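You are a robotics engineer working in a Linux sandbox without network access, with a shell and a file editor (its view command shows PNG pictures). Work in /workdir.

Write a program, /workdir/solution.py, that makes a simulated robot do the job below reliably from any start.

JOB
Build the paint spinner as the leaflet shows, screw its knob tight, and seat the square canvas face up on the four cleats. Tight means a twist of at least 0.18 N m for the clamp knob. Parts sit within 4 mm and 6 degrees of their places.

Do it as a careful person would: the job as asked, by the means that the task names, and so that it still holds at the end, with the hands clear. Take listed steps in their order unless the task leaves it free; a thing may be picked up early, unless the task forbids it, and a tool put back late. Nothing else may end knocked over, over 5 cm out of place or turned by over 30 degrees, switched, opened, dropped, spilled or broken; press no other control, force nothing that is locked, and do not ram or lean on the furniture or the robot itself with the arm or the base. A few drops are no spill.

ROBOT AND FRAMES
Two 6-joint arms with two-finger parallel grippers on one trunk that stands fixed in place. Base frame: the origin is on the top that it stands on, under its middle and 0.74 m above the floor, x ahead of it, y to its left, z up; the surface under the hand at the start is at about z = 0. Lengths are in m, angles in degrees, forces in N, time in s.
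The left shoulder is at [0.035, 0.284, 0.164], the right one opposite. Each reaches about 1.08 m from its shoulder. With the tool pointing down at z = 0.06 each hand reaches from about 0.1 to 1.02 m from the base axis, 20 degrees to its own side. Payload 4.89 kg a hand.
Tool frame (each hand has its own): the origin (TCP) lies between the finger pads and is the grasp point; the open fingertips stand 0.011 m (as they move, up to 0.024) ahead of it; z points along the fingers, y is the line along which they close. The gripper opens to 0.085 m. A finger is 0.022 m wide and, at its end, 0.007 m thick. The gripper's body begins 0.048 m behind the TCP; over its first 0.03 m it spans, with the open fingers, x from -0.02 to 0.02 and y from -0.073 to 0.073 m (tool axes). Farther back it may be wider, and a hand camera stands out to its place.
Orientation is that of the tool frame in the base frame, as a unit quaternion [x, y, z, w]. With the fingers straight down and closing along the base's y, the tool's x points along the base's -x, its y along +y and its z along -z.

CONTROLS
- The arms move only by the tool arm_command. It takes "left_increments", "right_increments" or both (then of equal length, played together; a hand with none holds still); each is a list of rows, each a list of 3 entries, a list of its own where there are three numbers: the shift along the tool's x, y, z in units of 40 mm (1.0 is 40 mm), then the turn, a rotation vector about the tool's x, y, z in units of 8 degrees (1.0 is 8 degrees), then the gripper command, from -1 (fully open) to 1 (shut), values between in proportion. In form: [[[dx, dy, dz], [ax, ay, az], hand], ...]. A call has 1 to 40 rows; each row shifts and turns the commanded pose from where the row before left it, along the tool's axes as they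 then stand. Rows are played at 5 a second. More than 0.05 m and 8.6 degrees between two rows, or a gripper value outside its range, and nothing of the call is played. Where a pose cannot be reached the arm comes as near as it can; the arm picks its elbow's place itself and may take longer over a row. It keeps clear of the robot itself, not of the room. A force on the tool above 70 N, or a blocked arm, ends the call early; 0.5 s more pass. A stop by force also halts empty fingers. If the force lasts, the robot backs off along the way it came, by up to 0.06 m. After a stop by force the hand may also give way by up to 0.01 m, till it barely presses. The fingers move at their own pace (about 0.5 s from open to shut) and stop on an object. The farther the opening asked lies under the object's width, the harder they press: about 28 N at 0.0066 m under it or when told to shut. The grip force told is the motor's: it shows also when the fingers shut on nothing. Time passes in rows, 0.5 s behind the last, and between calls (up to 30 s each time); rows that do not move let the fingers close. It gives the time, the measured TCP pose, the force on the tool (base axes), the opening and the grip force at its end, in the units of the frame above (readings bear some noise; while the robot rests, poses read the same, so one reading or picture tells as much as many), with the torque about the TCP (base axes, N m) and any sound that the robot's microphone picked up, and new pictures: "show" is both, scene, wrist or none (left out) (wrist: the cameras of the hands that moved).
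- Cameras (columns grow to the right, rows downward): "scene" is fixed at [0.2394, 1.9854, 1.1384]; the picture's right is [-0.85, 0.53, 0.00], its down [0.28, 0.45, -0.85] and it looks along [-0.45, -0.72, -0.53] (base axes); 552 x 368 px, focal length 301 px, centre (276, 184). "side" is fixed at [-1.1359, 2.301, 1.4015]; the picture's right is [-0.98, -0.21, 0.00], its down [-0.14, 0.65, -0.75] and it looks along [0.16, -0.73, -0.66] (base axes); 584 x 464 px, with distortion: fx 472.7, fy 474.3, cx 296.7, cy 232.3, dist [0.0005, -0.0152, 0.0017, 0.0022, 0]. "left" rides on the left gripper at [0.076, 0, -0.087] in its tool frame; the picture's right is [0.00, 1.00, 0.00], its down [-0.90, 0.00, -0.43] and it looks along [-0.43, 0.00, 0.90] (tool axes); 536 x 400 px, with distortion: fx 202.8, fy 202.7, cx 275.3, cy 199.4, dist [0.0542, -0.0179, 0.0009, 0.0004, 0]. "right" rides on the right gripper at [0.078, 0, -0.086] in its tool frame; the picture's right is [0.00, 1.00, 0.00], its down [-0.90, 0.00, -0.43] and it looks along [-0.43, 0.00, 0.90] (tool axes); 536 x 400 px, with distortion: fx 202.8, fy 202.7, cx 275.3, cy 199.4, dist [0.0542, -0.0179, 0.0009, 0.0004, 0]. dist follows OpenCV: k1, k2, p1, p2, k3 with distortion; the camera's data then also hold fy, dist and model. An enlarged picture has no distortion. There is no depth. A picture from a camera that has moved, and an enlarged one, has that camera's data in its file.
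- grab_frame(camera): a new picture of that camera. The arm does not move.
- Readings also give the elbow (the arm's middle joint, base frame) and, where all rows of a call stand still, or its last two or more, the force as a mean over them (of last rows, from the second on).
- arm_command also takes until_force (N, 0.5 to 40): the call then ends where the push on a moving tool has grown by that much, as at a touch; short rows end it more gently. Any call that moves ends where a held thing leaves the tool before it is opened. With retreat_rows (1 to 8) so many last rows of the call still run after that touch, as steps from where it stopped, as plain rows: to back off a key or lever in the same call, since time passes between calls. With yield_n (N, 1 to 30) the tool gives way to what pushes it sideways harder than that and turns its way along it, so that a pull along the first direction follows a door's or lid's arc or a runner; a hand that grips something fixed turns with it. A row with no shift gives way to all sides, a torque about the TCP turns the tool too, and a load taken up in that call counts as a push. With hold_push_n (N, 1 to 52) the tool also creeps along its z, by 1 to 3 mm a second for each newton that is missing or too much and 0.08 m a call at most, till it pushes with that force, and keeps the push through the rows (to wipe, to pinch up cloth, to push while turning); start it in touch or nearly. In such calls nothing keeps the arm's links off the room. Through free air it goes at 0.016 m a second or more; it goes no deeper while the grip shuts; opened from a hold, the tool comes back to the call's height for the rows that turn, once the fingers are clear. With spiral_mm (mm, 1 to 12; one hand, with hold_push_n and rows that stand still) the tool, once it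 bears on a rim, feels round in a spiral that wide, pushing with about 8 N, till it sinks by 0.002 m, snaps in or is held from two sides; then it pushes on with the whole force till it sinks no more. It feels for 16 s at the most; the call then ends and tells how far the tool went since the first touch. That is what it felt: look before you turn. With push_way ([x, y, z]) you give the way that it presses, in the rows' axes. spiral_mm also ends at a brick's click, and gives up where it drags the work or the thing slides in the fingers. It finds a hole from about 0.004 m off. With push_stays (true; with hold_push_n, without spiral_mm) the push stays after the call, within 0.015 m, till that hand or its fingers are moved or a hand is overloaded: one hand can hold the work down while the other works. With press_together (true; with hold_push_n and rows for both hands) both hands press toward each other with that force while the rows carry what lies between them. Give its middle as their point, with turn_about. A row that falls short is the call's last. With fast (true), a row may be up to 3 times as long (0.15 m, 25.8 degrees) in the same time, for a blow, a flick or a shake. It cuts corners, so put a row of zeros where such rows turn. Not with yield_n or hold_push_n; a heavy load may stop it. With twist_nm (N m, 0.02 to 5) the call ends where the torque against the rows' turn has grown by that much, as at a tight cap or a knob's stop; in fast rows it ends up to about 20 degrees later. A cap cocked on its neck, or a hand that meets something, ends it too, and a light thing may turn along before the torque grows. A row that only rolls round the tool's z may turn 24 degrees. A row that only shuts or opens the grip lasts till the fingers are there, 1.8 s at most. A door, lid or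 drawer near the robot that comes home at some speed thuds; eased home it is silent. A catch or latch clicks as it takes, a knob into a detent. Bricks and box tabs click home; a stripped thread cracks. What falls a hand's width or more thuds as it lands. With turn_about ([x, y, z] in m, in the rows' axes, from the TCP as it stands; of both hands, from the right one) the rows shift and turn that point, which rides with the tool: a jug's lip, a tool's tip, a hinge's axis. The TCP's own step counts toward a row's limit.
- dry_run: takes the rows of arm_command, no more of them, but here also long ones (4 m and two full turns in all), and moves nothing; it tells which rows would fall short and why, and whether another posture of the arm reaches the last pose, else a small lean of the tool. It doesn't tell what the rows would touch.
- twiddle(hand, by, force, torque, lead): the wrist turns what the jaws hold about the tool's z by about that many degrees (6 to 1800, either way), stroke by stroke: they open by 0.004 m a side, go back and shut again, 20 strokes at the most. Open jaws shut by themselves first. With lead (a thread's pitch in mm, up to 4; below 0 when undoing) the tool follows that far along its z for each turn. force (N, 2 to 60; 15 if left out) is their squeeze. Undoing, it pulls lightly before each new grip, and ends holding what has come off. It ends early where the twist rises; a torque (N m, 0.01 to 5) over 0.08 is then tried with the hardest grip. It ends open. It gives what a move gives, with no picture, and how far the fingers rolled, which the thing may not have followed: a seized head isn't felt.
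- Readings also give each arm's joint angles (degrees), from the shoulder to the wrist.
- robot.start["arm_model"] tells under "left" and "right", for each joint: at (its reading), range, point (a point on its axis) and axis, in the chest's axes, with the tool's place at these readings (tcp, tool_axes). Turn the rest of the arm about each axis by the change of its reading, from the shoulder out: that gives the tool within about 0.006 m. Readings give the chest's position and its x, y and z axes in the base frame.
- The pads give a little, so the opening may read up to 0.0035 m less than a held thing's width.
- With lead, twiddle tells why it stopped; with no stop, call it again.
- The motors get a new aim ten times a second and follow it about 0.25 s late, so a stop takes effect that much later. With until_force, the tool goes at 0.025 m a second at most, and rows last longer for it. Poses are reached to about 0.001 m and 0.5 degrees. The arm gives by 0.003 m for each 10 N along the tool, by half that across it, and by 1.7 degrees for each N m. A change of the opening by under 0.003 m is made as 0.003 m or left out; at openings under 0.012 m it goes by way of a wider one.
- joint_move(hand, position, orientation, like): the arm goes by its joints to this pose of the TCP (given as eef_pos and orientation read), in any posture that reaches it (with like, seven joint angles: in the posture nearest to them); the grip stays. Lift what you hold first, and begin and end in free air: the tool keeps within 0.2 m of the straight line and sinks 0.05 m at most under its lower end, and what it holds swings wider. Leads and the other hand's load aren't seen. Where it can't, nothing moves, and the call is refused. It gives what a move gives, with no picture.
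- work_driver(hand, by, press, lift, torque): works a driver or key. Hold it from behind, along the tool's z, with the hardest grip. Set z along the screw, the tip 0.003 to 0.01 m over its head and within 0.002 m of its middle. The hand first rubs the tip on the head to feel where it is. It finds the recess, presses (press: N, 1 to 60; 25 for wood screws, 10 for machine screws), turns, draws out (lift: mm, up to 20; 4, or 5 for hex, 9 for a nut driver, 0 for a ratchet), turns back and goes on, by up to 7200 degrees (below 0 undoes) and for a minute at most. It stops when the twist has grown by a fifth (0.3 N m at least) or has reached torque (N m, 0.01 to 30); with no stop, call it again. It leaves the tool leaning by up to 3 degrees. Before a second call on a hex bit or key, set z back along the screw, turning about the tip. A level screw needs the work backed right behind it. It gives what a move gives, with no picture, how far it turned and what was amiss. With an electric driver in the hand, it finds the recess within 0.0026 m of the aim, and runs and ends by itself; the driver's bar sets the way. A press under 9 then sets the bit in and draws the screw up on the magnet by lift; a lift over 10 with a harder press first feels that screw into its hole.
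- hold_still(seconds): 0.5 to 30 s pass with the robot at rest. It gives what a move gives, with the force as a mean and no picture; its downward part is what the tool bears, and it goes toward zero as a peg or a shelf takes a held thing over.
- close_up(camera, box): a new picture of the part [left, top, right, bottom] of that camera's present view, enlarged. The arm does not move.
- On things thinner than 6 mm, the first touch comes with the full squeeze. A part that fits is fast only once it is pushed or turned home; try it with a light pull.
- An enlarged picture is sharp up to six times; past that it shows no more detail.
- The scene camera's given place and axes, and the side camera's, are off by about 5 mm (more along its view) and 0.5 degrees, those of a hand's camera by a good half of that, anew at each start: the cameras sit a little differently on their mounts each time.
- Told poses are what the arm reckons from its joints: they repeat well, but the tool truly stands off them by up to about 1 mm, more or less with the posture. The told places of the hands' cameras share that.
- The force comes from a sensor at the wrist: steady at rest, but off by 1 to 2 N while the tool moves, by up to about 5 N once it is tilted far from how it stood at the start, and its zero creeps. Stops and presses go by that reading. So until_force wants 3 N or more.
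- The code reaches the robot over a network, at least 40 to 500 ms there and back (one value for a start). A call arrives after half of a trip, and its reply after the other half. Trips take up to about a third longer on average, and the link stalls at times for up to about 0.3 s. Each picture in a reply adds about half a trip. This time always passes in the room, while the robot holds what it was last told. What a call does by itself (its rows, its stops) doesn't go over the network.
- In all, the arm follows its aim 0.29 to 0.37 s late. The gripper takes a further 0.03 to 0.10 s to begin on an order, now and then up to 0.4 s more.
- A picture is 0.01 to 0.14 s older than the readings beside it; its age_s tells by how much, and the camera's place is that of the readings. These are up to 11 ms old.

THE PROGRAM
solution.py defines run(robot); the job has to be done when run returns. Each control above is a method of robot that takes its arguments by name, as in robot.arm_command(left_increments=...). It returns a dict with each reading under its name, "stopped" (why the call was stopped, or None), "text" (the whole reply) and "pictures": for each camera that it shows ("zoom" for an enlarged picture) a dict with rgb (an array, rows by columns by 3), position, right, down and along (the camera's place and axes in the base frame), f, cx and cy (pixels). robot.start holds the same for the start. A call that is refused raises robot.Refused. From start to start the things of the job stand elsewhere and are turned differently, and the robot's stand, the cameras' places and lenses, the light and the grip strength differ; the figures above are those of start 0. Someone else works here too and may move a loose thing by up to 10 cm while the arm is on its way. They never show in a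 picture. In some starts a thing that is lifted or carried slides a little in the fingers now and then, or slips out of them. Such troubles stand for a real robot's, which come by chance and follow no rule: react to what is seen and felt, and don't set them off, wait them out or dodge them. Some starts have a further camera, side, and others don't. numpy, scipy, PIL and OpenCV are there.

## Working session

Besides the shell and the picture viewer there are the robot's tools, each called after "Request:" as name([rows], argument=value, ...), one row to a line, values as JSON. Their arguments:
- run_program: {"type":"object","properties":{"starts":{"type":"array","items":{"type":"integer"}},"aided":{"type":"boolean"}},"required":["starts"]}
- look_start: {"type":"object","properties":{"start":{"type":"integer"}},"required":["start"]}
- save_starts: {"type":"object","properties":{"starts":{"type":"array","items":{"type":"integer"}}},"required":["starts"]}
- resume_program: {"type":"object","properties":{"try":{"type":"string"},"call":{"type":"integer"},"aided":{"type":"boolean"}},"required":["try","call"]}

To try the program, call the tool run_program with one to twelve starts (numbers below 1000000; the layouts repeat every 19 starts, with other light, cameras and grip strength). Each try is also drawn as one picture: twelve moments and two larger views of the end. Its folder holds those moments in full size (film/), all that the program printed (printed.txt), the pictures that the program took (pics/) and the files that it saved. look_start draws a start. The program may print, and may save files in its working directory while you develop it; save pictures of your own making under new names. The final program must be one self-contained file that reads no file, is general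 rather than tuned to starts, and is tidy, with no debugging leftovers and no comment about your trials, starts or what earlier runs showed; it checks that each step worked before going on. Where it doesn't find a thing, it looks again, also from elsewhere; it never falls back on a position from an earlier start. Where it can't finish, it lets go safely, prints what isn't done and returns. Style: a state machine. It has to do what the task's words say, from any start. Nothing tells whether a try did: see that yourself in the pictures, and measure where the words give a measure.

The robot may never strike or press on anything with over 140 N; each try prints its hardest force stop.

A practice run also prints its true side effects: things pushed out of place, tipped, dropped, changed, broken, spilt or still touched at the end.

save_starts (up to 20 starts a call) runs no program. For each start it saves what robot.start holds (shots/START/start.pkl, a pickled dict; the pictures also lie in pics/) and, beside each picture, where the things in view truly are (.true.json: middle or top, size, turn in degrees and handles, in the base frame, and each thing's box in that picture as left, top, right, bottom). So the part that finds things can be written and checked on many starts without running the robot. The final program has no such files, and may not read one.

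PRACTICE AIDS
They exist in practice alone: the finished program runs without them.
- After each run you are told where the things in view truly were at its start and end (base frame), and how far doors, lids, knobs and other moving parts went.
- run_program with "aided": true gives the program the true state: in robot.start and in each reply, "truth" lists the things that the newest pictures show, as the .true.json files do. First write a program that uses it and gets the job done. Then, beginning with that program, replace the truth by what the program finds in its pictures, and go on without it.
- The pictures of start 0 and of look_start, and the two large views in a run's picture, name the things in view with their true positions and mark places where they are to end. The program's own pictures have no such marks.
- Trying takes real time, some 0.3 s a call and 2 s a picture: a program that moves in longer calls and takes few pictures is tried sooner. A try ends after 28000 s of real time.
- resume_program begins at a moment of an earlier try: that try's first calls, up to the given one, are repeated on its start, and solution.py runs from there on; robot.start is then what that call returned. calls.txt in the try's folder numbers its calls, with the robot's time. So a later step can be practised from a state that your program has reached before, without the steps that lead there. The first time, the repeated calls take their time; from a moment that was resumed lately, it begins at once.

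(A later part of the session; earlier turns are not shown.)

```bash
cd /workdir; cat src/f_scene.py src/g_plan.py
```

```text
# ------------------------------------------------------------------------------------ finding things

RINGS = (BEARING, WASHER, KNOB)
LIKELY = 0.38                       # the least merit of a sighting


def level_grid(xs, ys, cell, z):
    x, y = np.meshgrid(np.arange(*xs, cell), np.arange(*ys, cell))
    return np.dstack([x, y, np.full_like(x, z)])


def ring_hints(view):
    """Places where a disc of about the size of the bearing, washer and knob has a hole."""
    cell, height = 1.25 * MM, 0.018
    rows, columns = view.rgb.shape[:2]
    seen = view.on_level([(0, 0), (columns, 0), (0, rows), (columns, rows)], height)
    low, high = np.maximum(seen.min(0), view.eye - 0.4), np.minimum(seen.max(0), view.eye + 0.4)
    grid = level_grid((low[0], high[0]), (low[1], high[1]), cell, height)
    level = cv2.remap(view.rgb, np.float32(view.project(grid)), None, cv2.INTER_LINEAR, borderMode=cv2.BORDER_REPLICATE)
    runs = edge_directions(*contrast(level, 1.0))
    u, v = np.meshgrid(*[np.arange(-18, 19)] * 2)
    score = 1.0
    for radius, spread in ((16.3, 1.8), (5.5, 2.2)):
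        band = np.exp(-((np.hypot(u, v) * cell / MM - radius) / spread) ** 2)
        kernel = band / band.sum() * np.exp(2j * np.arctan2(v, u))
        match = cv2.filter2D(runs[..., 0], -1, kernel.real) + cv2.filter2D(runs[..., 1], -1, kernel.imag)
        score = score * np.maximum(match, 0) ** (2 / 3 if radius > 10 else 1 / 3)
    peaks = (score == cv2.dilate(score, np.ones((21, 21)))) & (score > 0.2)
    return [(place, 0.0) for place in grid[peaks][np.argsort(-score[peaks])[:6]]]


def blob_hints(view, shape, mask):
    """Places and headings of the patches of a mask that are big enough to be this shape."""
    count, labels, stats, _ = cv2.connectedComponentsWithStats(cv2.morphologyEx(mask, cv2.MORPH_OPEN, np.ones((3, 3))))
    hints = []
    for label in np.flatnonzero(stats[1:, cv2.CC_STAT_AREA] > 60) + 1:
        places = view.on_level(np.argwhere(labels == label)[:, ::-1], 0.03 if shape.height > 0.03 else 0.018)
        area = len(places) * view.pixel_size(places.mean(0)) ** 2
        if 0.2 < area / min(4 * shape.radius * shape.height, 2.5 * shape.radius ** 2):
            middle, sides, angle = cv2.minAreaRect(np.float32(places[:, :2]))
            hints.append((np.r_[middle, places[0, 2]], angle + 90 * (sides[0] < sides[1])))
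    return hints


def bright_strips(view):
    """A mask of what is white, narrow, and brighter than what lies beside it."""
    blue = cv2.GaussianBlur(np.float32(view.rgb[..., 2]), (0, 0), 1)
    size = int(0.045 / view.pixel_size(view.on_level(view.centre, 0)))
    strips = (blue > 1.17 * cv2.morphologyEx(blue, cv2.MORPH_OPEN, np.ones((size, size)))) & (view.hsv[..., 2] > 0.6)
    return strips * view.mask("white")


def ways_to_lie(shape, yaw, near_edge):
    """Lists of the orientations in which a part can rest, the likeliest list first."""
    def around(tilt, spins=(0,), step=10):
        return [turn((0, 0, a)) @ turn((0, tilt, 0)) @ turn((0, 0, b)) for a in range(0, 360, step) for b in spins]

    def along(*rolls):
        return [turn((0, 0, yaw + d)) @ turn((roll, 0, 0)) for roll in rolls for d in np.arange(-3, 3.1, 0.75)]

    standing = [turn((0, 0, a)) for a in np.arange(0, shape.symmetry or 1, 7.5)]
    if shape is CLEAT:
        return [standing + around(80)] + [around(62) + around(98)] * near_edge
    if shape is HUB:
        return [standing, around(60, (0, 30, 60)), around(90, (0, 30, 60)) + around(140, (0, 45))]
    if shape in (LOWER_ARM, UPPER_ARM):
        return [along(0), along(-90, 90)]
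    if shape is CANVAS:
        return [along(90)]
    return [standing] + [around(16, step=45) + around(27, step=30)] * (near_edge and shape is not FOOT)


class Scene:
    """What is known of the things on the table."""

    def __init__(self):
        self.board, self.leaflets, self.room = (Thing(shape) for shape in (BOARD, LEAFLETS, ROOM))
        self.mast = Thing(MAST, np.eye(4))
        self.parts = [Thing(shape) for shape in (FOOT, BEARING, HUB, LOWER_ARM, UPPER_ARM, WASHER, KNOB,
                                                 CLEAT, CLEAT, CLEAT, CLEAT, CANVAS)]
        self.foot, self.bearing, self.hub, self.lower, self.upper, self.washer, self.knob = self.parts[:7]
        self.cleats, self.canvas = self.parts[7:11], self.parts[11]
        self.spinner = None         # under the middle of the foot, with x along the lower arm
        self.parks = {}             # for each arm, the postures in which it can wait
        self.seats = {self.foot: np.eye(4)}     # the parts that are built in, with their poses in the spinner

    def find_board(self, views):
        grid = level_grid((0.0, 0.8), (-0.8, 0.8), 2.5 * MM, BOARD_SIZE[2])
        wood = np.uint8(sum(sample(view.mask("wood"), view.project(grid)) for view in views) > 0)
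        wood = cv2.morphologyEx(cv2.morphologyEx(wood, cv2.MORPH_CLOSE, np.ones((3, 3))), cv2.MORPH_OPEN, np.ones((9, 9)))
        best = (0, None)
        for yaw in np.arange(-20, 20.1, 1.0):
            outline = apply(upright((0, 0, 0), yaw), BOARD.solids[0].corners)[:, :2] / (2.5 * MM) + 200
            kernel = cv2.fillConvexPoly(np.zeros((401, 401), np.float32), cv2.convexHull(np.int32(outline.round())), 1)
            cover = cv2.filter2D(np.float32(wood), -1, kernel / kernel.sum(), borderType=cv2.BORDER_CONSTANT)
            if cover.max() > best[0]:
                best = cover.max(), upright(grid[cover > cover.max() - 0.002].mean(0) * (1, 1, 0), yaw)
        if best[0] < 0.6:
            raise Trouble("the board was not found")
        fit = Fit(views, BOARD, best[1], (0.02, 0.02, 0, 0, 0, 3), reach=12 * MM)
        self.board.pose = self.leaflets.pose = fit.pose
        self.room.pose = upright(fit.pose[:3, 3])

    def off_board(self, points):
        """How far each point lies outside the board's outline; it is negative inside."""
        return (np.abs(apply(inverse(self.board.pose), points)[..., :2]) - BOARD_SIZE[:2] / 2).max(-1)

    def resting(self, shape, rotation, middle):
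        """The pose of a part with its middle over this point, let down onto board or table."""
        place = pose(middle - rotation @ shape.middle, rotation)
        corners = apply(place, shape.corners)
        ground = BOARD_SIZE[2] * (self.off_board(corners) < 0)
        if shape is WASHER and norm((apply(self.board.pose, WASHER_STAND) - middle)[:2]) < 0.012:
            ground = WASHER_STAND[2]
        return shifted(place, UP * (ground - corners[:, 2]).max())

    def open_to_view(self, view, point, screens):
        """Whether the point lies over the table, well within the view, and behind nothing."""
        return (view.inside(view.project(point), 12) and self.room.distance([point - 0.06 * UP])[0] < 0
                and not any(screen.hides([point], view.eye, -2 * MM)[0] for screen in screens)
                and not self.leaflets.hides([view.on_level(view.project(point), 0.0)], view.eye)[0])

    def examine(self, view, shape, place, yaw, reach, screens=()):
        """How well the shape, resting near this place, explains the view, and its pose there."""
        best = (0.0, None)
        for rank, rotations in enumerate(ways_to_lie(shape, yaw, bool(abs(self.off_board(place)) < 0.022))):
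            if best[0] > (0.9 if shape in RINGS else 0.62):
                break
            guesses = []
            for rotation in rotations:
                height = apply(self.resting(shape, rotation, place), shape.middle)[2]
                guesses.append(self.resting(shape, rotation, view.on_level(view.project(place), height)))
            for guess in search(view, shape, guesses, reach, screens, keep=3):
                loose = 1.0 if tilt_of(guess) > 1 else 0.1
                fit = Fit([view], shape, guess, (0.003, 0.003, 0.002 * loose, 4 * loose, 4 * loose, 6), screens)
                best = max(best, (0.92 ** rank * merit(view, shape, fit, screens), fit.pose), key=lambda pair: pair[0])
        return best

    def sightings(self, view, shape):
        """The merits and poses of whatever looks like this shape in a wide view."""
        if shape in RINGS:
            hints = view.rings
        else:
            hints = blob_hints(view, shape, bright_strips(view) if shape is LOWER_ARM else view.mask(shape.colour))
        screens = [part for part in self.known() if part is self.canvas or part in self.seats]
        reach = 0.006 if shape in RINGS else 0.6 * shape.radius
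        found = [self.examine(view, shape, place, yaw, reach, screens) for place, yaw in hints
                 if self.open_to_view(view, place, screens)]
        return [sighting for sighting in found if sighting[0] > LIKELY]

    def find_canvas(self, views):
        guess = self.board.pose @ RACK
        best = (LIKELY, None)
        for view in views:
            if view.inside(view.project(apply(guess, CANVAS.middle))):
                fit = Fit([view], CANVAS, search(view, CANVAS, [guess], 0.04)[0], (0.003, 0.003, 0.001, 1, 2, 2))
                best = max(best, (merit(view, CANVAS, fit), fit.pose), key=lambda pair: pair[0])
        self.canvas.pose = best[1]

    def find(self, views, wanted):
        """Gives the wanted parts the poses at which the views show them best, or None."""
        for part in wanted:
            part.pose = None
        if self.canvas in wanted:
            self.find_canvas(views)
        ranked = []
        for shape in {part.shape for part in wanted} - {CANVAS}:
            found = [(value, Thing(shape, place)) for view in views for value, place in self.sightings(view, shape)]
            for value, thing in found:
                agreeing = [v for v, other in found if other is not thing and norm(other.middle - thing.middle) < 0.012]
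                ranked.append((value + 0.5 * max(agreeing + [0.7 * value]), thing))
        for value, thing in sorted(ranked, key=lambda pair: -pair[0]):
            taken = any(part.distance([thing.middle])[0] < 0.004 for part in self.known())
            waiting = [part for part in wanted if part.shape is thing.shape and part.pose is None]
            if waiting and not taken and (thing.shape not in RINGS or value > 0.9):
                waiting[0].pose = thing.pose

    def take_stock(self, views, held):
        """Looks for the spinner, if it is lost, and for all loose parts; tells whether all were found."""
        if self.foot.pose is None:
            self.find(views, [self.foot])
        if self.foot.pose is not None:
            self.place_spinner(upright(self.foot.pose[:3, 3], 0 if self.spinner is None else yaw_of(self.spinner)))
        self.find(views, [part for part in self.parts if part not in self.seats and part not in held])
        return len(self.known()) == len(self.parts)

    def known(self, *but):
        return [part for part in self.parts if part.pose is not None and part not in but]

    def obstacles(self, *but):
        fixtures = (self.room, self.mast, self.board, self.leaflets)
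        return [thing for thing in fixtures if thing.pose is not None] + self.known(*but)

    def place_spinner(self, place):
        self.spinner = place
        for part, seat in self.seats.items():
            part.pose = place @ seat


# ---------------------------------------------------------------------------------------- planning

FAR = 0.03                          # gaps wider than this need not be known
TRAVEL_FLOOR = 0.085                # the hands travel above every loose part
HAND_SPHERES = np.array([(0, side * y, z, r) for side in (-1, 1) for y, z, r in ((30, 0, 30), (38, -40, 38), (33, -80, 42))]
                        + [(82, 0, -98, 26), (50, 0, -118, 22), (-33, 0, -100, 36)]) * MM
PARKS = [np.array([swivel, lift, bend, lift + bend, 90.0, -15.0])
         for swivel in (-25, -50, -75, -105, 10) for lift, bend in ((-22, 80), (-36, 100), (-30, 60))]


class Space:
    """A set of things to keep clear of."""

    def __init__(self, things):
        solids = [(solid, thing.pose) for thing in things for solid in thing.shape.solids]
        self.planes = [solid.planes @ inverse(place) for solid, place in solids]
        self.low, self.high = (np.array([bound(apply(place, solid.corners), 0) for solid, place in solids]).reshape(-1, 3)
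                               for bound in (np.min, np.max))

    def gap(self, points, radii=0.0):
        radii = np.broadcast_to(radii, len(points))
        gap, pad = FAR, FAR + radii.max()
        for k in np.flatnonzero(np.all((self.low < points.max(0) + pad) & (self.high > points.min(0) - pad), axis=1)):
            near = np.all((points > self.low[k] - pad) & (points < self.high[k] + pad), axis=1)
            if near.any():
                gap = min(gap, ((points[near] @ self.planes[k][:, :3].T + self.planes[k][:, 3]).max(1) - radii[near]).min())
        return gap


def sphere_gap(a, b):
    return (cdist(a[:, :3], b[:, :3]) - a[:, 3:] - b[:, 3]).min()


def hand_points(tool, opening):
    return apply(tool, np.vstack([fingers_at(tool, opening).shape.skin, WRIST.skin]))


class Posture:
    """An arm at certain joint angles, as spheres."""

    def __init__(self, arm, q):
        self.arm, self.q, self.tool = arm, q, arm.model.forward(q)
        self.branch = 1 if q[4] >= 0 else -1
        self.inner, self.outer = arm.model.spheres(q)
        self.hand = np.c_[apply(self.tool, HAND_SPHERES[:, :3]), HAND_SPHERES[:, 3]]
        self.spheres = np.vstack([self.inner, self.outer, self.hand])

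    @staticmethod
    def at(arm, tool, branch=1):
        """The posture for a pose of the tool, or None if there is none that steers well."""
        q = arm.model.solve(tool, branch)
        return Posture(arm, q) if q is not None and 11 < abs(q[4]) < 165 else None

    @staticmethod
    def of(arm):
        return Posture.at(arm, arm.aim, arm.branch) or Posture(arm, arm.joints)

    def is_clear(self, space, margin=0.012):
        """Whether the links keep clear of the space, and the arm of itself."""
        links = np.vstack([self.inner[10:], self.outer])
        return (sphere_gap(np.vstack([self.outer[9:], self.hand]), self.inner[:21]) > margin + 0.018
                and sphere_gap(np.vstack([self.outer[-4:], self.hand]), self.outer[:9]) > margin
                and space.gap(links[:, :3], links[:, 3]) > margin)

    def meets(self, other, margin=0.024):
        return sphere_gap(self.spheres, other.spheres) < margin

    @property
    def strain(self):
        """How awkward it is: near a joint's limit, folded up, stretched out, singular or across."""
        bend, wrist, roll = self.q[2], abs(self.q[4]), abs(self.q[5])
        return (max(bend - 143, 0) / 10 + max(55 - bend, 0) / 25 + max(30 - wrist, wrist - 150, 0) / 8
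                + max(roll - 140, 0) / 20 + roll / 600 + 3 * max(-self.arm.model.side * self.tool[1, 3] - 0.1, 0))


class Router:
    """Finds the way of an arm, with what it holds, from one pose in free air to another."""

    def __init__(self, scene, arm):
        self.arm = arm
        self.space = Space(scene.obstacles(arm.load))
        self.load = apply(arm.grip, arm.load.shape.skin) if arm.load else np.empty((0, 3))

    def body(self, tool):
        return np.vstack([hand_points(tool, self.arm.width), apply(tool, self.load)])

    def gap(self, tool):
        return self.space.gap(self.body(tool))

    def allows(self, posture, other, margin, floor=0.0):
        if posture is None or not posture.is_clear(self.space, 0.008) or posture.meets(other, 0.019):
            return False
        load = np.c_[apply(posture.tool, self.load[::7]), np.full(len(self.load[::7]), 0.02)]
        if len(load) and sphere_gap(load, np.vstack([other.spheres, posture.inner, posture.outer[:16]])) < 0:
            return False
        body = self.body(posture.tool)
        return body[:, 2].min() > floor and self.space.gap(body) > margin

    def exits(self, start, other):
        """Ways out of a tight spot: lists of postures that lead up from it, the shortest first."""
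        margin = min(self.gap(start.tool) - 0.001, 0.006)
        rise = max(TRAVEL_FLOOR + 0.008 - self.body(start.tool)[:, 2].min(), 0.0)
        found = []
        for way in [UP] + [unit(UP - 2 * start.tool[:3, 2])] * bool(start.tool[2, 2] > -0.99):
            ladder = [start]
            for height in np.arange(rise % 0.02, 0.33, 0.02):
                posture = Posture.at(self.arm, shifted(start.tool, way / way[2] * height), start.branch)
                if not self.allows(posture, other, margin):
                    break
                ladder = ladder + [posture]
                if height > rise - 0.001 and self.gap(posture.tool) > 0.018:
                    found.append(ladder)
        return sorted(found, key=len)

    def crossing(self, a, b, other, margin=0.016, floor=TRAVEL_FLOOR - 0.005):
        count = int(max(np.abs(b.q - a.q).max() / 6, norm(b.tool[:3, 3] - a.tool[:3, 3]) / 0.028)) + 1
        postures = [Posture(self.arm, q) for q in np.linspace(a.q, b.q, count + 1)]
        order = sorted(range(1, count), key=lambda k: k % 4)
        return postures if all(self.allows(postures[k], other, margin, floor) for k in order) else None

    def route(self, start, goal, other):
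        """Postures that lead from start to goal past the other arm's posture, or None."""
        if norm(goal.tool[:3, 3] - start.tool[:3, 3]) < 0.05 and np.abs(goal.q - start.q).max() < 25:
            direct = self.crossing(start, goal, other, min(self.gap(start.tool), self.gap(goal.tool), 0.01) - 0.002, 0)
            if direct:
                return direct
        ups, downs = self.exits(start, other), self.exits(goal, other)
        if not ups or not downs:
            return None
        pairs = {tuple(next((k for k, way in enumerate(ways) if way[-1].tool[2, 3] > height), len(ways) - 1)
                       for ways in (ups, downs)) for height in np.arange(0.1, 0.5, 0.04)}
        for via in [None] + [Posture.at(self.arm, pose((x, y * self.arm.model.side, 0.33), tool_down()))
                             for x, y in ((0.36, 0.15), (0.38, -0.1), (0.42, 0.38))]:
            for up, down in sorted(pairs):
                stops = [stop for stop in (ups[up][-1], via, downs[down][-1]) if stop]
                legs = [self.crossing(a, b, other) for a, b in zip(stops, stops[1:])]
                if all(legs):
                    return ups[up] + [posture for leg in legs for posture in leg] + downs[down][::-1]
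        return None


class Hold(NamedTuple):
    """A way to hold a part, in millimetres in its frame."""
    width: float
    height: float                   # of the point between the pads
    lowest: float                   # how low the fingertips may go
    pitches: tuple                  # how far the hand may lean from the part's axis
    cost: float = 0.0
    along: float = 0.0              # where along an arm
    depth: float = 10.0             # how far the fingertips go past the point at most


SHALLOW, STEEP = (0, 10, 20, 30, 40), (0, 10, 20, 30, 40, 50, 60, 75, 90)
ARM_HOLDS = [Hold(22, 6, 1.8, SHALLOW[:3], cost, side * x) for side in (-1, 1) for x, cost in ((43, 0), (58, 1), (79, 3))]
HOLDS = {BEARING: [Hold(31, 5, 1.8, SHALLOW)], WASHER: [Hold(31, 2, -2, SHALLOW)], KNOB: [Hold(35, 10, 2.5, SHALLOW)],
         HUB: [Hold(58, 29, 17, STEEP), Hold(8, 53, 44, STEEP, 1.5)], LOWER_ARM: ARM_HOLDS, UPPER_ARM: ARM_HOLDS,
         CLEAT: [Hold(27, 36.3, 23, STEEP), Hold(27, 36.3, 23, STEEP, 0.8, depth=5), Hold(10, 43, 39.3, SHALLOW, 2.5)]}


class Grasp(NamedTuple):
    tool: np.ndarray                # in the part's frame
    width: float
    cost: float


def grasp_at(point, closing, fingers, depth, width, cost, aside=0.0):
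    """The grasp that has this point between the pads, `depth` behind the fingertips."""
    axes = np.column_stack([np.cross(closing, fingers), closing, fingers])
    return Grasp(pose(point - axes @ (aside, 0, fingertip_reach(width) - depth), axes), width, cost)


def grasps(part):
    if part.shape is CANVAS:
        top = max((heading(a) for a in range(0, 360, 90)), key=lambda way: part.pose[2, :3] @ way)
        return [grasp_at(0.065 * top + along * np.cross(UP, top), side * UP, turn((0, 0, lean)) @ -top, 0.009, 0.017,
                         abs(lean) / 40 + 30 * abs(along))
                for lean in range(-45, 46, 15) for side in (-1, 1) for along in (0, -0.015, 0.015)]
    level = azimuth_of(np.cross(part.pose[2, :3], UP))
    azimuths = (-90, 90) if part.shape.symmetry == 180 else level + np.arange(0, 360, 15)
    found = []
    if part.shape is CLEAT and tilt_of(part.pose) > 45:
        found = [grasp_at(CLEAT.middle, side * UP, heading(azimuth), 0.005, CLEAT.height, 3.0)
                 for side in (-1, 1) for azimuth in azimuths]
    for hold, azimuth in itertools.product(HOLDS[part.shape], azimuths):
        for pitch in sorted({side * pitch for pitch in hold.pitches for side in (-1, 1)}):
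            room, lean = hold.height - hold.lowest, np.radians(abs(pitch))
            aside = np.clip(-pitch / 4, -5, 5) * (room < 10)
            depth = min((room - (11 - abs(aside)) * np.sin(lean)) / max(np.cos(lean), 0.01), hold.depth)
            if depth > 0:
                found.append(grasp_at(np.array([hold.along, 0, hold.height]) * MM, heading(azimuth),
                                      turn(pitch * heading(azimuth)) @ -UP, depth * MM, hold.width * MM,
                                      hold.cost + abs(pitch) / (15 if room < 10 else 60), aside * MM))
    return found


def lean_of(tool):
    return angle_between(tool[:3, 2], -UP)


def lean_cost(tool):
    lean = lean_of(tool)
    return lean / 25 + (lean / 45) ** 2


class Reach(NamedTuple):
    """How a hand comes in to a pose: from `hover` straight to `there`, with its fingers so far apart."""
    cost: float
    there: Posture
    hover: Posture
    opening: float


class Planner:
    """Chooses the arm, the grasp and the postures with which to take a part to one of some goals."""

    def __init__(self, scene, part, shunned=()):
        self.scene, self.part, self.shunned = scene, part, shunned
        self.everything = Space(scene.obstacles(part))
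        self.fixed = Space([scene.room, scene.board] + [thing for thing in scene.seats if thing is not part])
        self.loose = Space([scene.mast, scene.leaflets] + scene.known(part, *scene.seats))
        self.screens = [scene.mast, scene.leaflets] + scene.known(part, *scene.seats)

    def reach(self, arm, tool, back, openings, branch=1):
        postures = [Posture.at(arm, shifted(tool, k * back), branch) for k in (0, 1)]
        if not all(posture and posture.is_clear(self.everything) for posture in postures):
            return None
        cost = max(p.strain for p in postures) + lean_cost(tool)
        cost += sum(3 for hand, old in self.shunned if hand is arm and norm(turn_vector((inverse(old) @ tool)[:3, :3])) < 25
                    and norm(old[:3, 3] - tool[:3, 3]) < 0.04)
        options = []
        for rank, opening in enumerate(openings):
            points = hand_points(tool, opening)
            gap = min(self.loose.gap(points + k * back) for k in (0, 0.3, 0.65, 1))
            if gap > 0.003 and min(self.fixed.gap(points + k * back) for k in (0, 0.5, 1)) > 0.001:
                options.append(Reach(cost + 0.7 * rank + 4 * max(1 - gap / 0.014, 0) ** 2, *postures, opening))
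                if gap > 0.009:
                    break
        if not options:
            return None
        above = Posture.at(arm, shifted(tool, back + 0.07 * UP), branch) or postures[1]
        for rank, park in enumerate(self.scene.parks[arm.other]):
            if not any(posture.meets(park) for posture in (above, *postures)):
                best = min(options, key=lambda option: option.cost)
                return best._replace(cost=best.cost + 0.5 * (rank > 0))
        return None

    def sees(self, reach, point):
        eye = (reach.hover.tool @ reach.hover.arm.camera.mount)[:3, 3]
        return not any(screen.hides([point], eye, 0.008) for screen in self.screens if screen.distance([point])[0] > 0.009)

    def pick(self, arm, grasp):
        tool = self.part.pose @ grasp.tool
        if lean_of(tool) > 62:
            return None
        tip = apply(tool, (0, 0, fingertip_reach(grasp.width)))
        rise = self.part.corners[:, 2].max() - tip[2] + 0.03
        openings = [min(grasp.width + spare, FULL_OPENING) for spare in (0.018, 0.009)]
        for way in [UP] + [-tool[:3, 2]] * (lean_of(tool) > 5):
            reach = self.reach(arm, tool, way * rise / max(way[2], 0.7), openings)
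            if reach and abs(way @ tool[:3, 1]) < 0.12:
                return reach._replace(cost=reach.cost + grasp.cost + 5 * (not self.sees(reach, self.part.middle)))
        return None

    def put(self, arm, grip, width, goals, rise, budget=np.inf):
        """The best way to bring the part, held at `grip`, down onto one of the goals."""
        tools = [goal @ inverse(grip) for goal in goals]
        branches = (1, -1) if lean_of(tools[0]) > 70 else (1,)
        postures = [Posture.at(arm, tool, branch) for tool in tools for branch in branches]
        best = None
        for posture in sorted(filter(None, postures), key=lambda posture: round(posture.strain, 1)):
            if posture.strain + lean_cost(posture.tool) + 0.1 > budget:
                break
            reach = self.reach(arm, posture.tool, rise * UP, [width + 0.01], posture.branch)
            if reach and reach.cost < budget:
                best, budget = reach, reach.cost
        return best

    def transfer(self, arms, goals, rise, budget):
        """The grasp and the two reaches that cost least, or None."""
        options = [(grasp.cost + lean_cost(self.part.pose @ grasp.tool) + lean_cost(goals[0] @ grasp.tool), grasp)
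                   for grasp in grasps(self.part) if lean_of(goals[0] @ grasp.tool) < 92]
        best = None
        for least, grasp in sorted(options, key=lambda option: option[0]):
            if least + 0.4 > budget:
                break
            for arm in arms:
                pick = self.pick(arm, grasp)
                put = pick and self.put(arm, inverse(grasp.tool), grasp.width, goals, rise, budget - pick.cost)
                if put:
                    best, budget = (grasp, pick, put), pick.cost + put.cost
        return best
```

```bash
cd /workdir; cat src/h_pilot.py src/i_job.py
```

```text
# --------------------------------------------------------------------------------- moving and looking

class Pilot:
    """Brings the arms from place to place without touching anything."""

    def __init__(self, scene):
        self.scene = scene

    def choose_parks(self, arms):
        space = Space([self.scene.room, self.scene.mast, self.scene.leaflets])
        for arm in arms:
            self.scene.parks[arm] = [park for park in (Posture(arm, q) for q in PARKS)
                                     if park.is_clear(space) and space.gap(park.hand[:, :3], park.hand[:, 3]) > 0.02]

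    @staticmethod
    def follow(route):
        steps = [(a, b) for a, b in zip(route, route[1:])]
        for singular, stretch in itertools.groupby(steps, lambda step: min(abs(p.q[4]) for p in step) < 10):
            postures = [b for _, b in stretch]
            if singular:
                postures[-1].arm.swing_to(postures[-1].tool, postures[-1].q)
            else:
                postures[-1].arm.glide(*[posture.tool for posture in postures], step=0.045)

    def go(self, goal, then=(), make_room=True):
        """Moves an arm to a posture, with room for those in `then`; tells whether there was a way."""
        arm, other = goal.arm, goal.arm.other
        start, waiting = Posture.of(arm), Posture.of(other)
        router, other_router = Router(self.scene, arm), Router(self.scene, other)
        for park in [waiting] + self.scene.parks.get(other, []) * make_room:
            if any(posture.meets(park) for posture in (goal, *then)):
                continue
            way = router.route(start, goal, park)
            aside = way and ([park] if park is waiting else other_router.route(waiting, park, start))
            if aside:
                self.follow(aside)
                self.follow(way)
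                return True
        return False

    def park(self, arm):
        return any(self.go(park, make_room=False) for park in self.scene.parks.get(arm, []))

    def travel(self, goal, *then):
        if not (self.go(goal, then) or self.park(goal.arm) and self.go(goal, then)):
            raise Trouble(f"there is no free way for the {goal.arm.name} arm")

    def visit(self, arm, tool):
        """Goes to a place to look from, if there is room for it."""
        posture = Posture.at(arm, tool)
        router = Router(self.scene, arm)
        return bool(posture) and posture.is_clear(router.space) and router.gap(tool) > 0.015 and self.go(posture)


LOOKOUTS = ((0.47, 0.33, -12), (0.34, 0.33, -30), (0.27, 0.08, -25), (0.45, 0.08, -12))     # x, y, pitch
FURTHER_LOOKOUTS = ((0.52, 0.2, 5), (0.5, 0.5, 0), (0.36, 0.52, -15), (0.25, 0.2, -15), (0.52, -0.03, 5))
SPINDLE_VIEWS = ((0, (70, 0, 200)), (-100, (50, 70, 170)), (-100, (10, 0, 120)),    # yaw, the tip in the tool frame
                 (0, (20, 0, 60)), (100, (10, 0, 120)), (100, (50, -70, 170)))


class Lookout:
    """Keeps the scene up to date with the hand cameras."""

    def __init__(self, rig, scene, pilot):
        self.arms, self.scene, self.pilot = rig.arms, scene, pilot

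    @staticmethod
    def overhead(arm):
        return pose((0.42, 0.38 * arm.model.side, 0.36), tool_down())

    def sweep(self, lookouts, height=0.34):
        """Wide views of the table from these places, and from their mirror images."""
        views = []
        for arm in self.arms:
            if not arm.load:
                arm.jaws(FULL_OPENING)
            for x, y, pitch in lookouts:
                if self.pilot.visit(arm, pose((x, y * arm.model.side, height), tool_down(0, pitch))):
                    views.append(arm.camera.look_wide())
            self.pilot.visit(arm, self.overhead(arm))
        return views

    def calibrate(self, arm):
        """Finds how the camera truly sits, by looking at the spindle's tip from several sides."""
        foot, camera, seen = self.scene.foot, arm.camera, []
        tip = apply(foot.pose, SPINDLE_TIP.middle)
        for yaw, offset in SPINDLE_VIEWS:
            rotation = tool_down(yaw - 45 * arm.model.side)
            if self.pilot.visit(arm, pose(tip - rotation @ offset * MM, rotation)):
                view = camera.look_at(tip, 0.015)
                guess = search(view, SPINDLE_TIP, search(view, FOOT, [foot.pose], 0.018), 0.004)[0]
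                fit = Fit([view], SPINDLE_TIP, guess, (0.003, 0.003, 0.003, 0, 0, 0))
                if fit.share > 0.25:
                    seen.append((view, view.project(apply(fit.pose, SPINDLE_TIP.middle))))
        height = apply(self.scene.resting(FOOT, np.eye(3), foot.middle), SPINDLE_TIP.middle)[2]

        def misses(x):
            camera.correction = pose(x[3:6], turn(x[6:]))
            errors = [(view.project(x[:3]) - pixel) * view.pixel_size(x[:3]) / (0.12 * MM) for view, pixel in seen]
            return np.r_[np.ravel(errors), x[3:6] / (3 * MM), x[6:] / 0.25, (x[2] - height) / (0.3 * MM)]

        best = least_squares(misses, np.r_[tip, np.zeros(6)], x_scale=[MM] * 6 + [0.1] * 3).x
        if np.abs(misses(best)).max() > 6 or len(seen) < 4:
            camera.correction, foot.pose = np.eye(4), None
            raise Trouble(f"the {arm.name} camera's views of the spindle disagree")
        foot.pose = pose(best[:3] - SPINDLE_TIP.middle)

    def inspect(self, arm, part):
        """Takes a close look at a loose part; where it is not found there, a wide one."""
        scene, before = self.scene, part.pose
        view = arm.camera.look_at(part.corners, 0.012)
        value, place = scene.examine(view, part.shape, part.middle, yaw_of(before), 0.01, scene.known(part))
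        if value > 0.5:
            part.pose = most_like(part.shape, place, before)
            return True
        scene.find([arm.camera.look_wide()], [part])
        return False

    @staticmethod
    def gauge(arm):
        """Measures how the held part lies between the fingers."""
        part = arm.load
        near = part.corners.clip(arm.tool[:3, 3] - 0.09, arm.tool[:3, 3] + 0.09)
        view = arm.camera.look_at(part.corners if part.shape is CANVAS else near, 0.006)
        guesses = [part.pose] + search(view, part.shape, [part.pose], 0.008, level=False)
        fits = [Fit([view], part.shape, guess, (0.002, 0.001, 0.002, 1, 3, 1), axes=arm.tool[:3, :3])
                for guess in guesses]
        fit = fits[fits[1].share > fits[0].share + 0.05]
        if fit.share < 0.35:
            raise Trouble(f"the {part.name} does not lie in the fingers as it should")
        part.pose, arm.grip = fit.pose, inverse(arm.tool) @ fit.pose

    def locate(self, arm, *also):
        """Measures where the spinner stands and how it is turned; gives the view that showed it."""
        scene = self.scene
        parts = [part for part in scene.seats if part not in (scene.foot, scene.bearing)] or list(scene.seats)
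        group = Group([Thing(part.shape, scene.seats[part]) for part in parts])
        radius = 0.08 if scene.lower in parts else 0.03
        ring = [radius * heading(a) + (0, 0, z) for a in range(0, 360, 45) for z in group.middle[2] + np.array((-0.005, 0.025))]
        view = arm.camera.look_at(np.vstack([apply(scene.spinner, ring)] + [thing.corners for thing in also]), 0.003)
        screens = scene.known(*parts)
        for reach, yaws in ((0.006, range(-6, 7, 2)), (0.03, range(-45, 45, 3))):
            guesses = [upright(scene.spinner[:3, 3], yaw_of(scene.spinner) + yaw) for yaw in yaws]
            guess = search(view, group, guesses if scene.hub in parts else [scene.spinner], reach, screens)[0]
            fit = Fit([view], group, guess, (0.003, 0.003, 0, 0, 0, 3 * (scene.hub in parts)), screens)
            if fit.share > 0.33:
                scene.place_spinner(fit.pose)
                return view
        for part in scene.seats:
            part.pose = None
        raise Trouble("the spinner is not where it was")

    def is_seated(self, view, part, seat):
        """Whether the part shows at its seat; its pose becomes the one at which it shows, or None."""
        place, screens = self.scene.spinner @ seat, self.scene.known(part)
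        play = 0.002 if part.shape is CANVAS else 0.0005
        fits = [Fit([view], part.shape, shifted(place, rise * UP), (play, play, 0.002, 1, 1, 2), screens)
                for rise in np.arange(0, 0.03, 0.003)]
        fit = max(fits, key=lambda fit: fit.share + 0.08 * (fit is fits[0]))
        part.pose = fit.pose if fit.share > 0.45 else None
        return fit.share > 0.45 and norm(apply(fit.pose, part.shape.middle) - apply(place, part.shape.middle)) < 0.0055


# ------------------------------------------------------------------------------------------- the job

class Step(NamedTuple):
    """One step of the leaflet."""
    shape: Shape
    seat: np.ndarray                # in the spinner's frame
    entry: float                    # how far above its seat the part first meets the spinner
    fall: float = 0.0               # how far above its seat it is let go, where it must not be pressed


def step(shape, height, entry, fall=0.0, yaw=0.0, out=(0, 0, 0)):
    return Step(shape, upright(height * MM * UP + out, yaw), entry * MM, fall * MM)


LEAFLET = [step(BEARING, 24, 32), step(HUB, 34, 22), step(LOWER_ARM, 66, 27.5), step(UPPER_ARM, 66, 27.5, yaw=90),
           step(WASHER, 78, 15.5, fall=3.5), step(KNOB, 90.3, 3.2),
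           *[step(CLEAT, 67, 11, fall=2, out=CLEAT_HOLE * heading(azimuth)) for azimuth in (0, 180, 90, 270)],
           step(CANVAS, 105.3, 10, fall=2, yaw=45)]
KNOB_HOME = upright(82 * MM * UP)   # where the knob sits once it is screwed down
KNOB_TORQUE = 0.3                   # N m, well over the 0.18 that count as tight
NUDGES = ((0, 0, 0), (0, 1, 0), (0, -1, 0), (1, 0, 0), (-1, 0, 0), (0, 0, 2), (0, 0, -2),    # mm, mm, degrees
          (1, 1, 0), (-1, 1, 0), (-1, -1, 0), (1, -1, 0))
MOST_TROUBLES = 10                  # at one step


class State(enum.Enum):
    START = enum.auto()
    SURVEY = enum.auto()
    PLAN = enum.auto()
    APPROACH = enum.auto()
    GRASP = enum.auto()
    SET_ASIDE = enum.auto()
    CARRY = enum.auto()
    INSERT = enum.auto()
    CHECK = enum.auto()
    TIGHTEN = enum.auto()
    RECOVER = enum.auto()
    FINISH = enum.auto()
    GIVE_UP = enum.auto()
    END = enum.auto()


class Job:
    """The state machine: each state is the method of its name, which gives the next state."""

    def __init__(self, robot):
        self.rig, self.scene = Rig(robot), Scene()
        self.pilot = Pilot(self.scene)
        self.lookout = Lookout(self.rig, self.scene, self.pilot)
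        self.uncalibrated = list(self.rig.arms)
        self.steps = list(LEAFLET)
        self.troubles = 0
        self.shunned = []           # the grasps that have failed at this step
        self.part = self.arm = self.grasp_plan = self.pick = self.put = None
        self.detour = False         # whether the part must first be laid down in a freer place

    def run(self):
        state = State.START
        while state is not State.END:
            try:
                state = getattr(self, state.name.lower())()
            except Trouble as trouble:
                print(f"{state.name}: {trouble}")
                self.troubles += 1
                state = State.RECOVER if self.troubles <= MOST_TROUBLES else State.GIVE_UP

    # What the states share

    @property
    def step(self):
        return self.steps[0]

    @property
    def rise(self):
        return 0.04 if self.step.shape is CANVAS else 0.07

    def goals(self):
        place = shifted(self.scene.spinner @ self.step.seat, self.step.fall * UP)
        return [place @ upright((0, 0, 0), yaw) for yaw in range(0, 360, self.step.shape.symmetry or 15)]

    def spare_places(self, part):
        """Poses in which the part can be laid down in the freest place on the board."""
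        scene = self.scene
        spots = apply(scene.board.pose, level_grid((-0.09, 0.06), (-0.3, 0.31), 0.02, 0.03).reshape(-1, 3))
        pegs = [apply(scene.board.pose, solid.corners) for solid in BOARD.solids[1:]]
        others = np.vstack(pegs + [apply(thing.pose, thing.shape.skin) for thing in scene.known(part)])
        room = np.minimum(cdist(spots[:, :2], others[:, :2]).min(1), 0.12)
        spot = spots[np.argmax(room - 0.1 * np.hypot(spots[:, 0] - 0.33, spots[:, 1]))]
        axis = part.pose[:3, 2]
        rest = turn(80 * unit(np.cross(UP, axis + (1e-6, 0, 0)))) @ UP if part.shape is CLEAT else UP
        attitude = swing(axis, rest) @ part.pose[:3, :3]
        return [scene.resting(part.shape, turn((0, 0, yaw)) @ attitude, spot) for yaw in range(0, 360, 30)]

    def freest_yaw(self):
        """How to turn the cross so that it hangs least over the parts that are still to be fetched."""
        scene = self.scene
        later = np.vstack([part.corners for part in scene.known(scene.hub, scene.lower, scene.upper, *scene.seats)])

        def crowding(yaw):
            ends = [scene.spinner[:3, 3] + r * heading(yaw + a) for a in range(0, 360, 90) for r in (0.08, 0.12)]
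            return np.exp(-cdist(np.array(ends)[:, :2], later[:, :2]).min() / 0.03) + abs(yaw - 45) / 2000

        return min(range(0, 90, 5), key=crowding)

    def let_go(self, opening, rise):
        arm = self.arm
        arm.load = None
        arm.jaws(opening)
        out = shifted(arm.aim, -0.04 * arm.aim[:3, 2] * (self.part.shape is CANVAS))
        arm.glide(out, out, shifted(out, rise * UP), step=0.015)

    def next_step(self):
        self.steps.pop(0)
        self.troubles, self.shunned = 0, []
        return State.PLAN if self.steps else State.FINISH

    # The states

    def start(self):
        for arm in self.rig.arms:
            arm.glide(self.lookout.overhead(arm), step=0.04)
        return State.SURVEY

    def survey(self):
        scene = self.scene
        views = self.lookout.sweep(LOOKOUTS)
        if self.uncalibrated:
            scene.find_board(views)
            scene.find(views, [scene.foot, scene.canvas])
            self.pilot.choose_parks(self.rig.arms)
            while self.uncalibrated and scene.foot.pose is not None:
                self.lookout.calibrate(self.uncalibrated[0])
                self.uncalibrated.pop(0)
            scene.find_board(views)
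        held = [arm.load for arm in self.rig.arms if arm.load]
        if not scene.take_stock(views, held):
            scene.take_stock(views + self.lookout.sweep(FURTHER_LOOKOUTS), held)
        if scene.foot.pose is None or self.uncalibrated:
            raise Trouble("the foot was not found")
        if not self.candidates():
            raise Trouble(f"the {self.step.shape.name} was not found")
        return State.CARRY if held else State.PLAN

    def candidates(self):
        return [part for part in self.scene.known(*self.scene.seats) if part.shape is self.step.shape]

    def plan(self):
        scene, arms = self.scene, self.rig.arms
        if self.step.shape is KNOB and scene.knob in scene.seats:
            return State.TIGHTEN
        if not self.candidates():
            return State.SURVEY
        if self.step.shape is HUB:
            scene.place_spinner(upright(scene.spinner[:3, 3], self.freest_yaw()))
        for self.detour, dearest in ((False, 6), (False, 11), (True, np.inf), (False, np.inf)):
            for self.part in sorted(self.candidates(), key=lambda part: tilt_of(part.pose) > 45):
                goals = self.spare_places(self.part) if self.detour else self.goals()
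                plan = Planner(scene, self.part, self.shunned).transfer(arms, goals, self.rise, dearest)
                if plan:
                    self.grasp_plan, self.pick, self.put = plan
                    self.arm = self.pick.there.arm
                    self.shunned.append((self.arm, self.pick.there.tool))
                    return State.APPROACH
        self.part.pose = None
        raise Trouble(f"there is no way to take hold of the {self.part.name}")

    def approach(self):
        arm, pick = self.arm, self.pick
        arm.jaws(pick.opening)
        if not self.pilot.go(pick.hover, (pick.there, self.put.hover, self.put.there)):
            self.pilot.travel(pick.hover, pick.there)
        if not self.lookout.inspect(arm, self.part):
            raise Trouble(f"the {self.part.name} is not where it was")
        change = inverse(pick.there.tool) @ self.part.pose @ self.grasp_plan.tool
        if norm(change[:3, 3]) > 0.004 or norm(turn_vector(change[:3, :3])) > 7:
            self.shunned.pop()
            raise Trouble(f"the {self.part.name} lies otherwise than it seemed to")
        return State.GRASP

    def grasp(self):
        arm, part, pick = self.arm, self.part, self.pick
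        there = part.pose @ self.grasp_plan.tool
        hover = shifted(there, pick.hover.tool[:3, 3] - pick.there.tool[:3, 3])
        arm.settle(hover)
        if arm.move(there, step=0.004, until_force=5) and norm(arm.tool[:3, 3] - there[:3, 3]) > 0.002:
            arm.glide(hover, step=0.015)
            raise Trouble(f"the fingers met something on their way to the {part.name}")
        arm.jaws(0.0)
        if abs(arm.width + 0.001 - self.grasp_plan.width) > 0.003:
            arm.jaws(pick.opening)
            arm.glide(hover, step=0.015)
            raise Trouble(f"the fingers did not close on the {part.name} as they should")
        arm.load, arm.grip = part, inverse(arm.tool) @ part.pose
        if arm.move(shifted(there, 0.014 * UP), hover, step=0.005, until_force=12):
            raise Trouble(f"the {part.name} is caught on something")
        return State.SET_ASIDE if self.detour else State.CARRY

    def set_aside(self):
        arm = self.arm
        goals = [shifted(place, 0.002 * UP) for place in self.spare_places(self.part)]
        put = Planner(self.scene, self.part).put(arm, arm.grip, arm.width, goals, 0.05)
        if not put:
            raise Trouble(f"there is no place to lay the {self.part.name} down")
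        self.pilot.travel(put.hover, put.there)
        arm.move(shifted(put.there.tool, -0.006 * UP), step=0.003, until_force=4)
        self.let_go(put.opening, 0.05)
        return State.PLAN

    def carry(self):
        arm = self.arm
        self.lookout.gauge(arm)
        self.put = Planner(self.scene, self.part).put(arm, arm.grip, arm.width, self.goals(), self.rise)
        if not self.put:
            return State.SET_ASIDE
        self.pilot.travel(self.put.hover, self.put.there)
        return State.INSERT

    def insert(self):
        arm, part, step = self.arm, self.part, self.step
        self.lookout.gauge(arm)
        self.lookout.locate(arm)
        goal = most_like(part.shape, self.goals()[0], part.pose)
        there = goal @ inverse(arm.grip)
        arm.settle(shifted(there, (step.entry - step.fall + 0.005) * UP))
        home = self.ease_in(there) if part.shape in (CLEAT, CANVAS) else self.feel_in(goal)
        if not home:
            arm.glide(shifted(there, step.entry * UP), step=0.003)
            arm.glide(shifted(there, self.rise * UP), step=0.015)
            raise Trouble(f"the {part.name} did not go onto its seat")
        self.let_go(self.put.opening, self.rise)
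        return State.CHECK

    def feel_in(self, goal):
        """Lowers the held part till it bears, nudging it where it catches; tells whether it got home."""
        arm = self.arm
        for x, y, spin in NUDGES:
            there = goal @ upright((x * MM, y * MM, 0), spin) @ inverse(arm.grip)
            level = shifted(there, UP * (arm.aim[2, 3] - there[2, 3]))
            arm.move(level)
            arm.move(there, step=0.002, until_force=9, yield_n=1.5)
            if arm.tool[2, 3] - there[2, 3] < 0.0015:
                return True
        return False

    def ease_in(self, there):
        """Lowers the held part into place without leaning on the cross; tells whether it hangs free."""
        arm = self.arm
        free = arm.steady_force()
        for height in (0.005, 0.0):
            arm.move(shifted(there, height * UP), step=0.002)
            if arm.steady_force()[2] - free[2] > 1.3:
                return False
        return True

    def check(self):
        scene, part = self.scene, self.part
        view = self.lookout.locate(self.arm, part)
        if not self.lookout.is_seated(view, part, self.step.seat):
            raise Trouble(f"the {part.name} does not sit in its place")
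        scene.seats[part] = self.step.seat
        scene.place_spinner(scene.spinner)
        return State.TIGHTEN if part is scene.knob else self.next_step()

    def tighten(self):
        scene = self.scene
        worker, helper = self.stations()
        arm = worker.there.arm
        arm.jaws(worker.opening)
        self.pilot.travel(worker.hover, worker.there)
        before = scene.spinner
        self.lookout.locate(arm)
        change = scene.spinner @ inverse(before)
        arm.other.jaws(helper.opening)
        if not self.pilot.go(helper.hover, make_room=False):
            raise Trouble("the other hand finds no way to the cross")
        try:
            arm.other.settle(change @ helper.hover.tool)
            if arm.other.move(change @ helper.there.tool, step=0.004, until_force=4):
                raise Trouble("the hand that is to hold the cross met something")
            arm.other.jaws(0.026)
            arm.settle(change @ worker.there.tool)
            tight = self.screw(arm)
        finally:
            for reach in (worker, helper):
                hand = reach.there.arm
                hand.jaws(reach.opening)
                hand.glide(shifted(hand.aim, reach.hover.tool[:3, 3] - reach.there.tool[:3, 3]), step=0.015)
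        view = self.lookout.locate(arm)
        if not (self.lookout.is_seated(view, scene.knob, KNOB_HOME) and tight):
            raise Trouble("the knob is not screwed down tight")
        return self.next_step()

    def screw(self, arm):
        for _ in range(5):
            reply = self.rig.call("twiddle", hand=arm.name, by=1800, lead=THREAD_PITCH, torque=KNOB_TORQUE)
            arm.aim, arm.opening = arm.tool, arm.width
            if reply["stopped"]:
                self.scene.seats[self.scene.knob] = KNOB_HOME
                return "torque asked for" in reply["stopped"]
        return False

    def stations(self):
        """How one hand comes down over the knob, and the other one over an end of the cross."""
        scene = self.scene
        planner = Planner(scene, None)
        knob = grasp_at(np.array([0, 0, 0.01]), heading(90), -UP, 0.005, 0.035, 0).tool
        over_knob = apply(scene.spinner @ scene.seats[scene.knob], knob[:3, 3])
        options = []
        for arm in self.rig.arms:
            rolls = [pose(over_knob, tool_down(yaw)) for yaw in range(0, 360, 20)]
            swept = list(filter(None, (Posture.at(arm, shifted(tool, z * UP)) for tool in rolls for z in (-0.008, 0.07))))
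            workers = list(filter(None, (planner.reach(arm, tool, 0.07 * UP, [0.05]) for tool in rolls)))
            for azimuth, pitch in itertools.product(yaw_of(scene.spinner) + np.arange(0, 360, 90), (50, 60)):
                fingers = tool_down(azimuth + 180, pitch)
                tip = scene.spinner[:3, 3] + 0.107 * heading(azimuth) + 0.067 * UP
                helper = planner.reach(arm.other, pose(tip - 0.023 * fingers[:, 2], fingers), -0.05 * fingers[:, 2], [0.045])
                if helper and not any(helper.there.meets(posture, 0.0) for posture in swept):
                    options += [(worker.cost + helper.cost + (arm is not self.arm), worker, helper) for worker in workers
                                if not helper.hover.meets(worker.hover, 0.03)]
        if not options:
            raise Trouble("there is no room for both hands at the spinner")
        return min(options, key=lambda option: option[0])[1:]

    def recover(self):
        arm = self.arm
        if arm and arm.load:
            self.rig.call("hold_still", seconds=1.0)
            if arm.width < 0.004:
                arm.load.pose = None
                arm.load = None
        if self.scene.spinner is None or self.scene.foot.pose is None:
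            return State.SURVEY
        return State.CARRY if arm and arm.load else State.PLAN

    def finish(self):
        for arm in self.rig.arms:
            self.pilot.park(arm)
        print("The spinner is built, its knob is tight and the canvas is seated.")
        return State.END

    def give_up(self):
        print("Not done:", ", ".join(step.shape.name for step in self.steps))
        return State.END


def run(robot):
    Job(robot).run()
```

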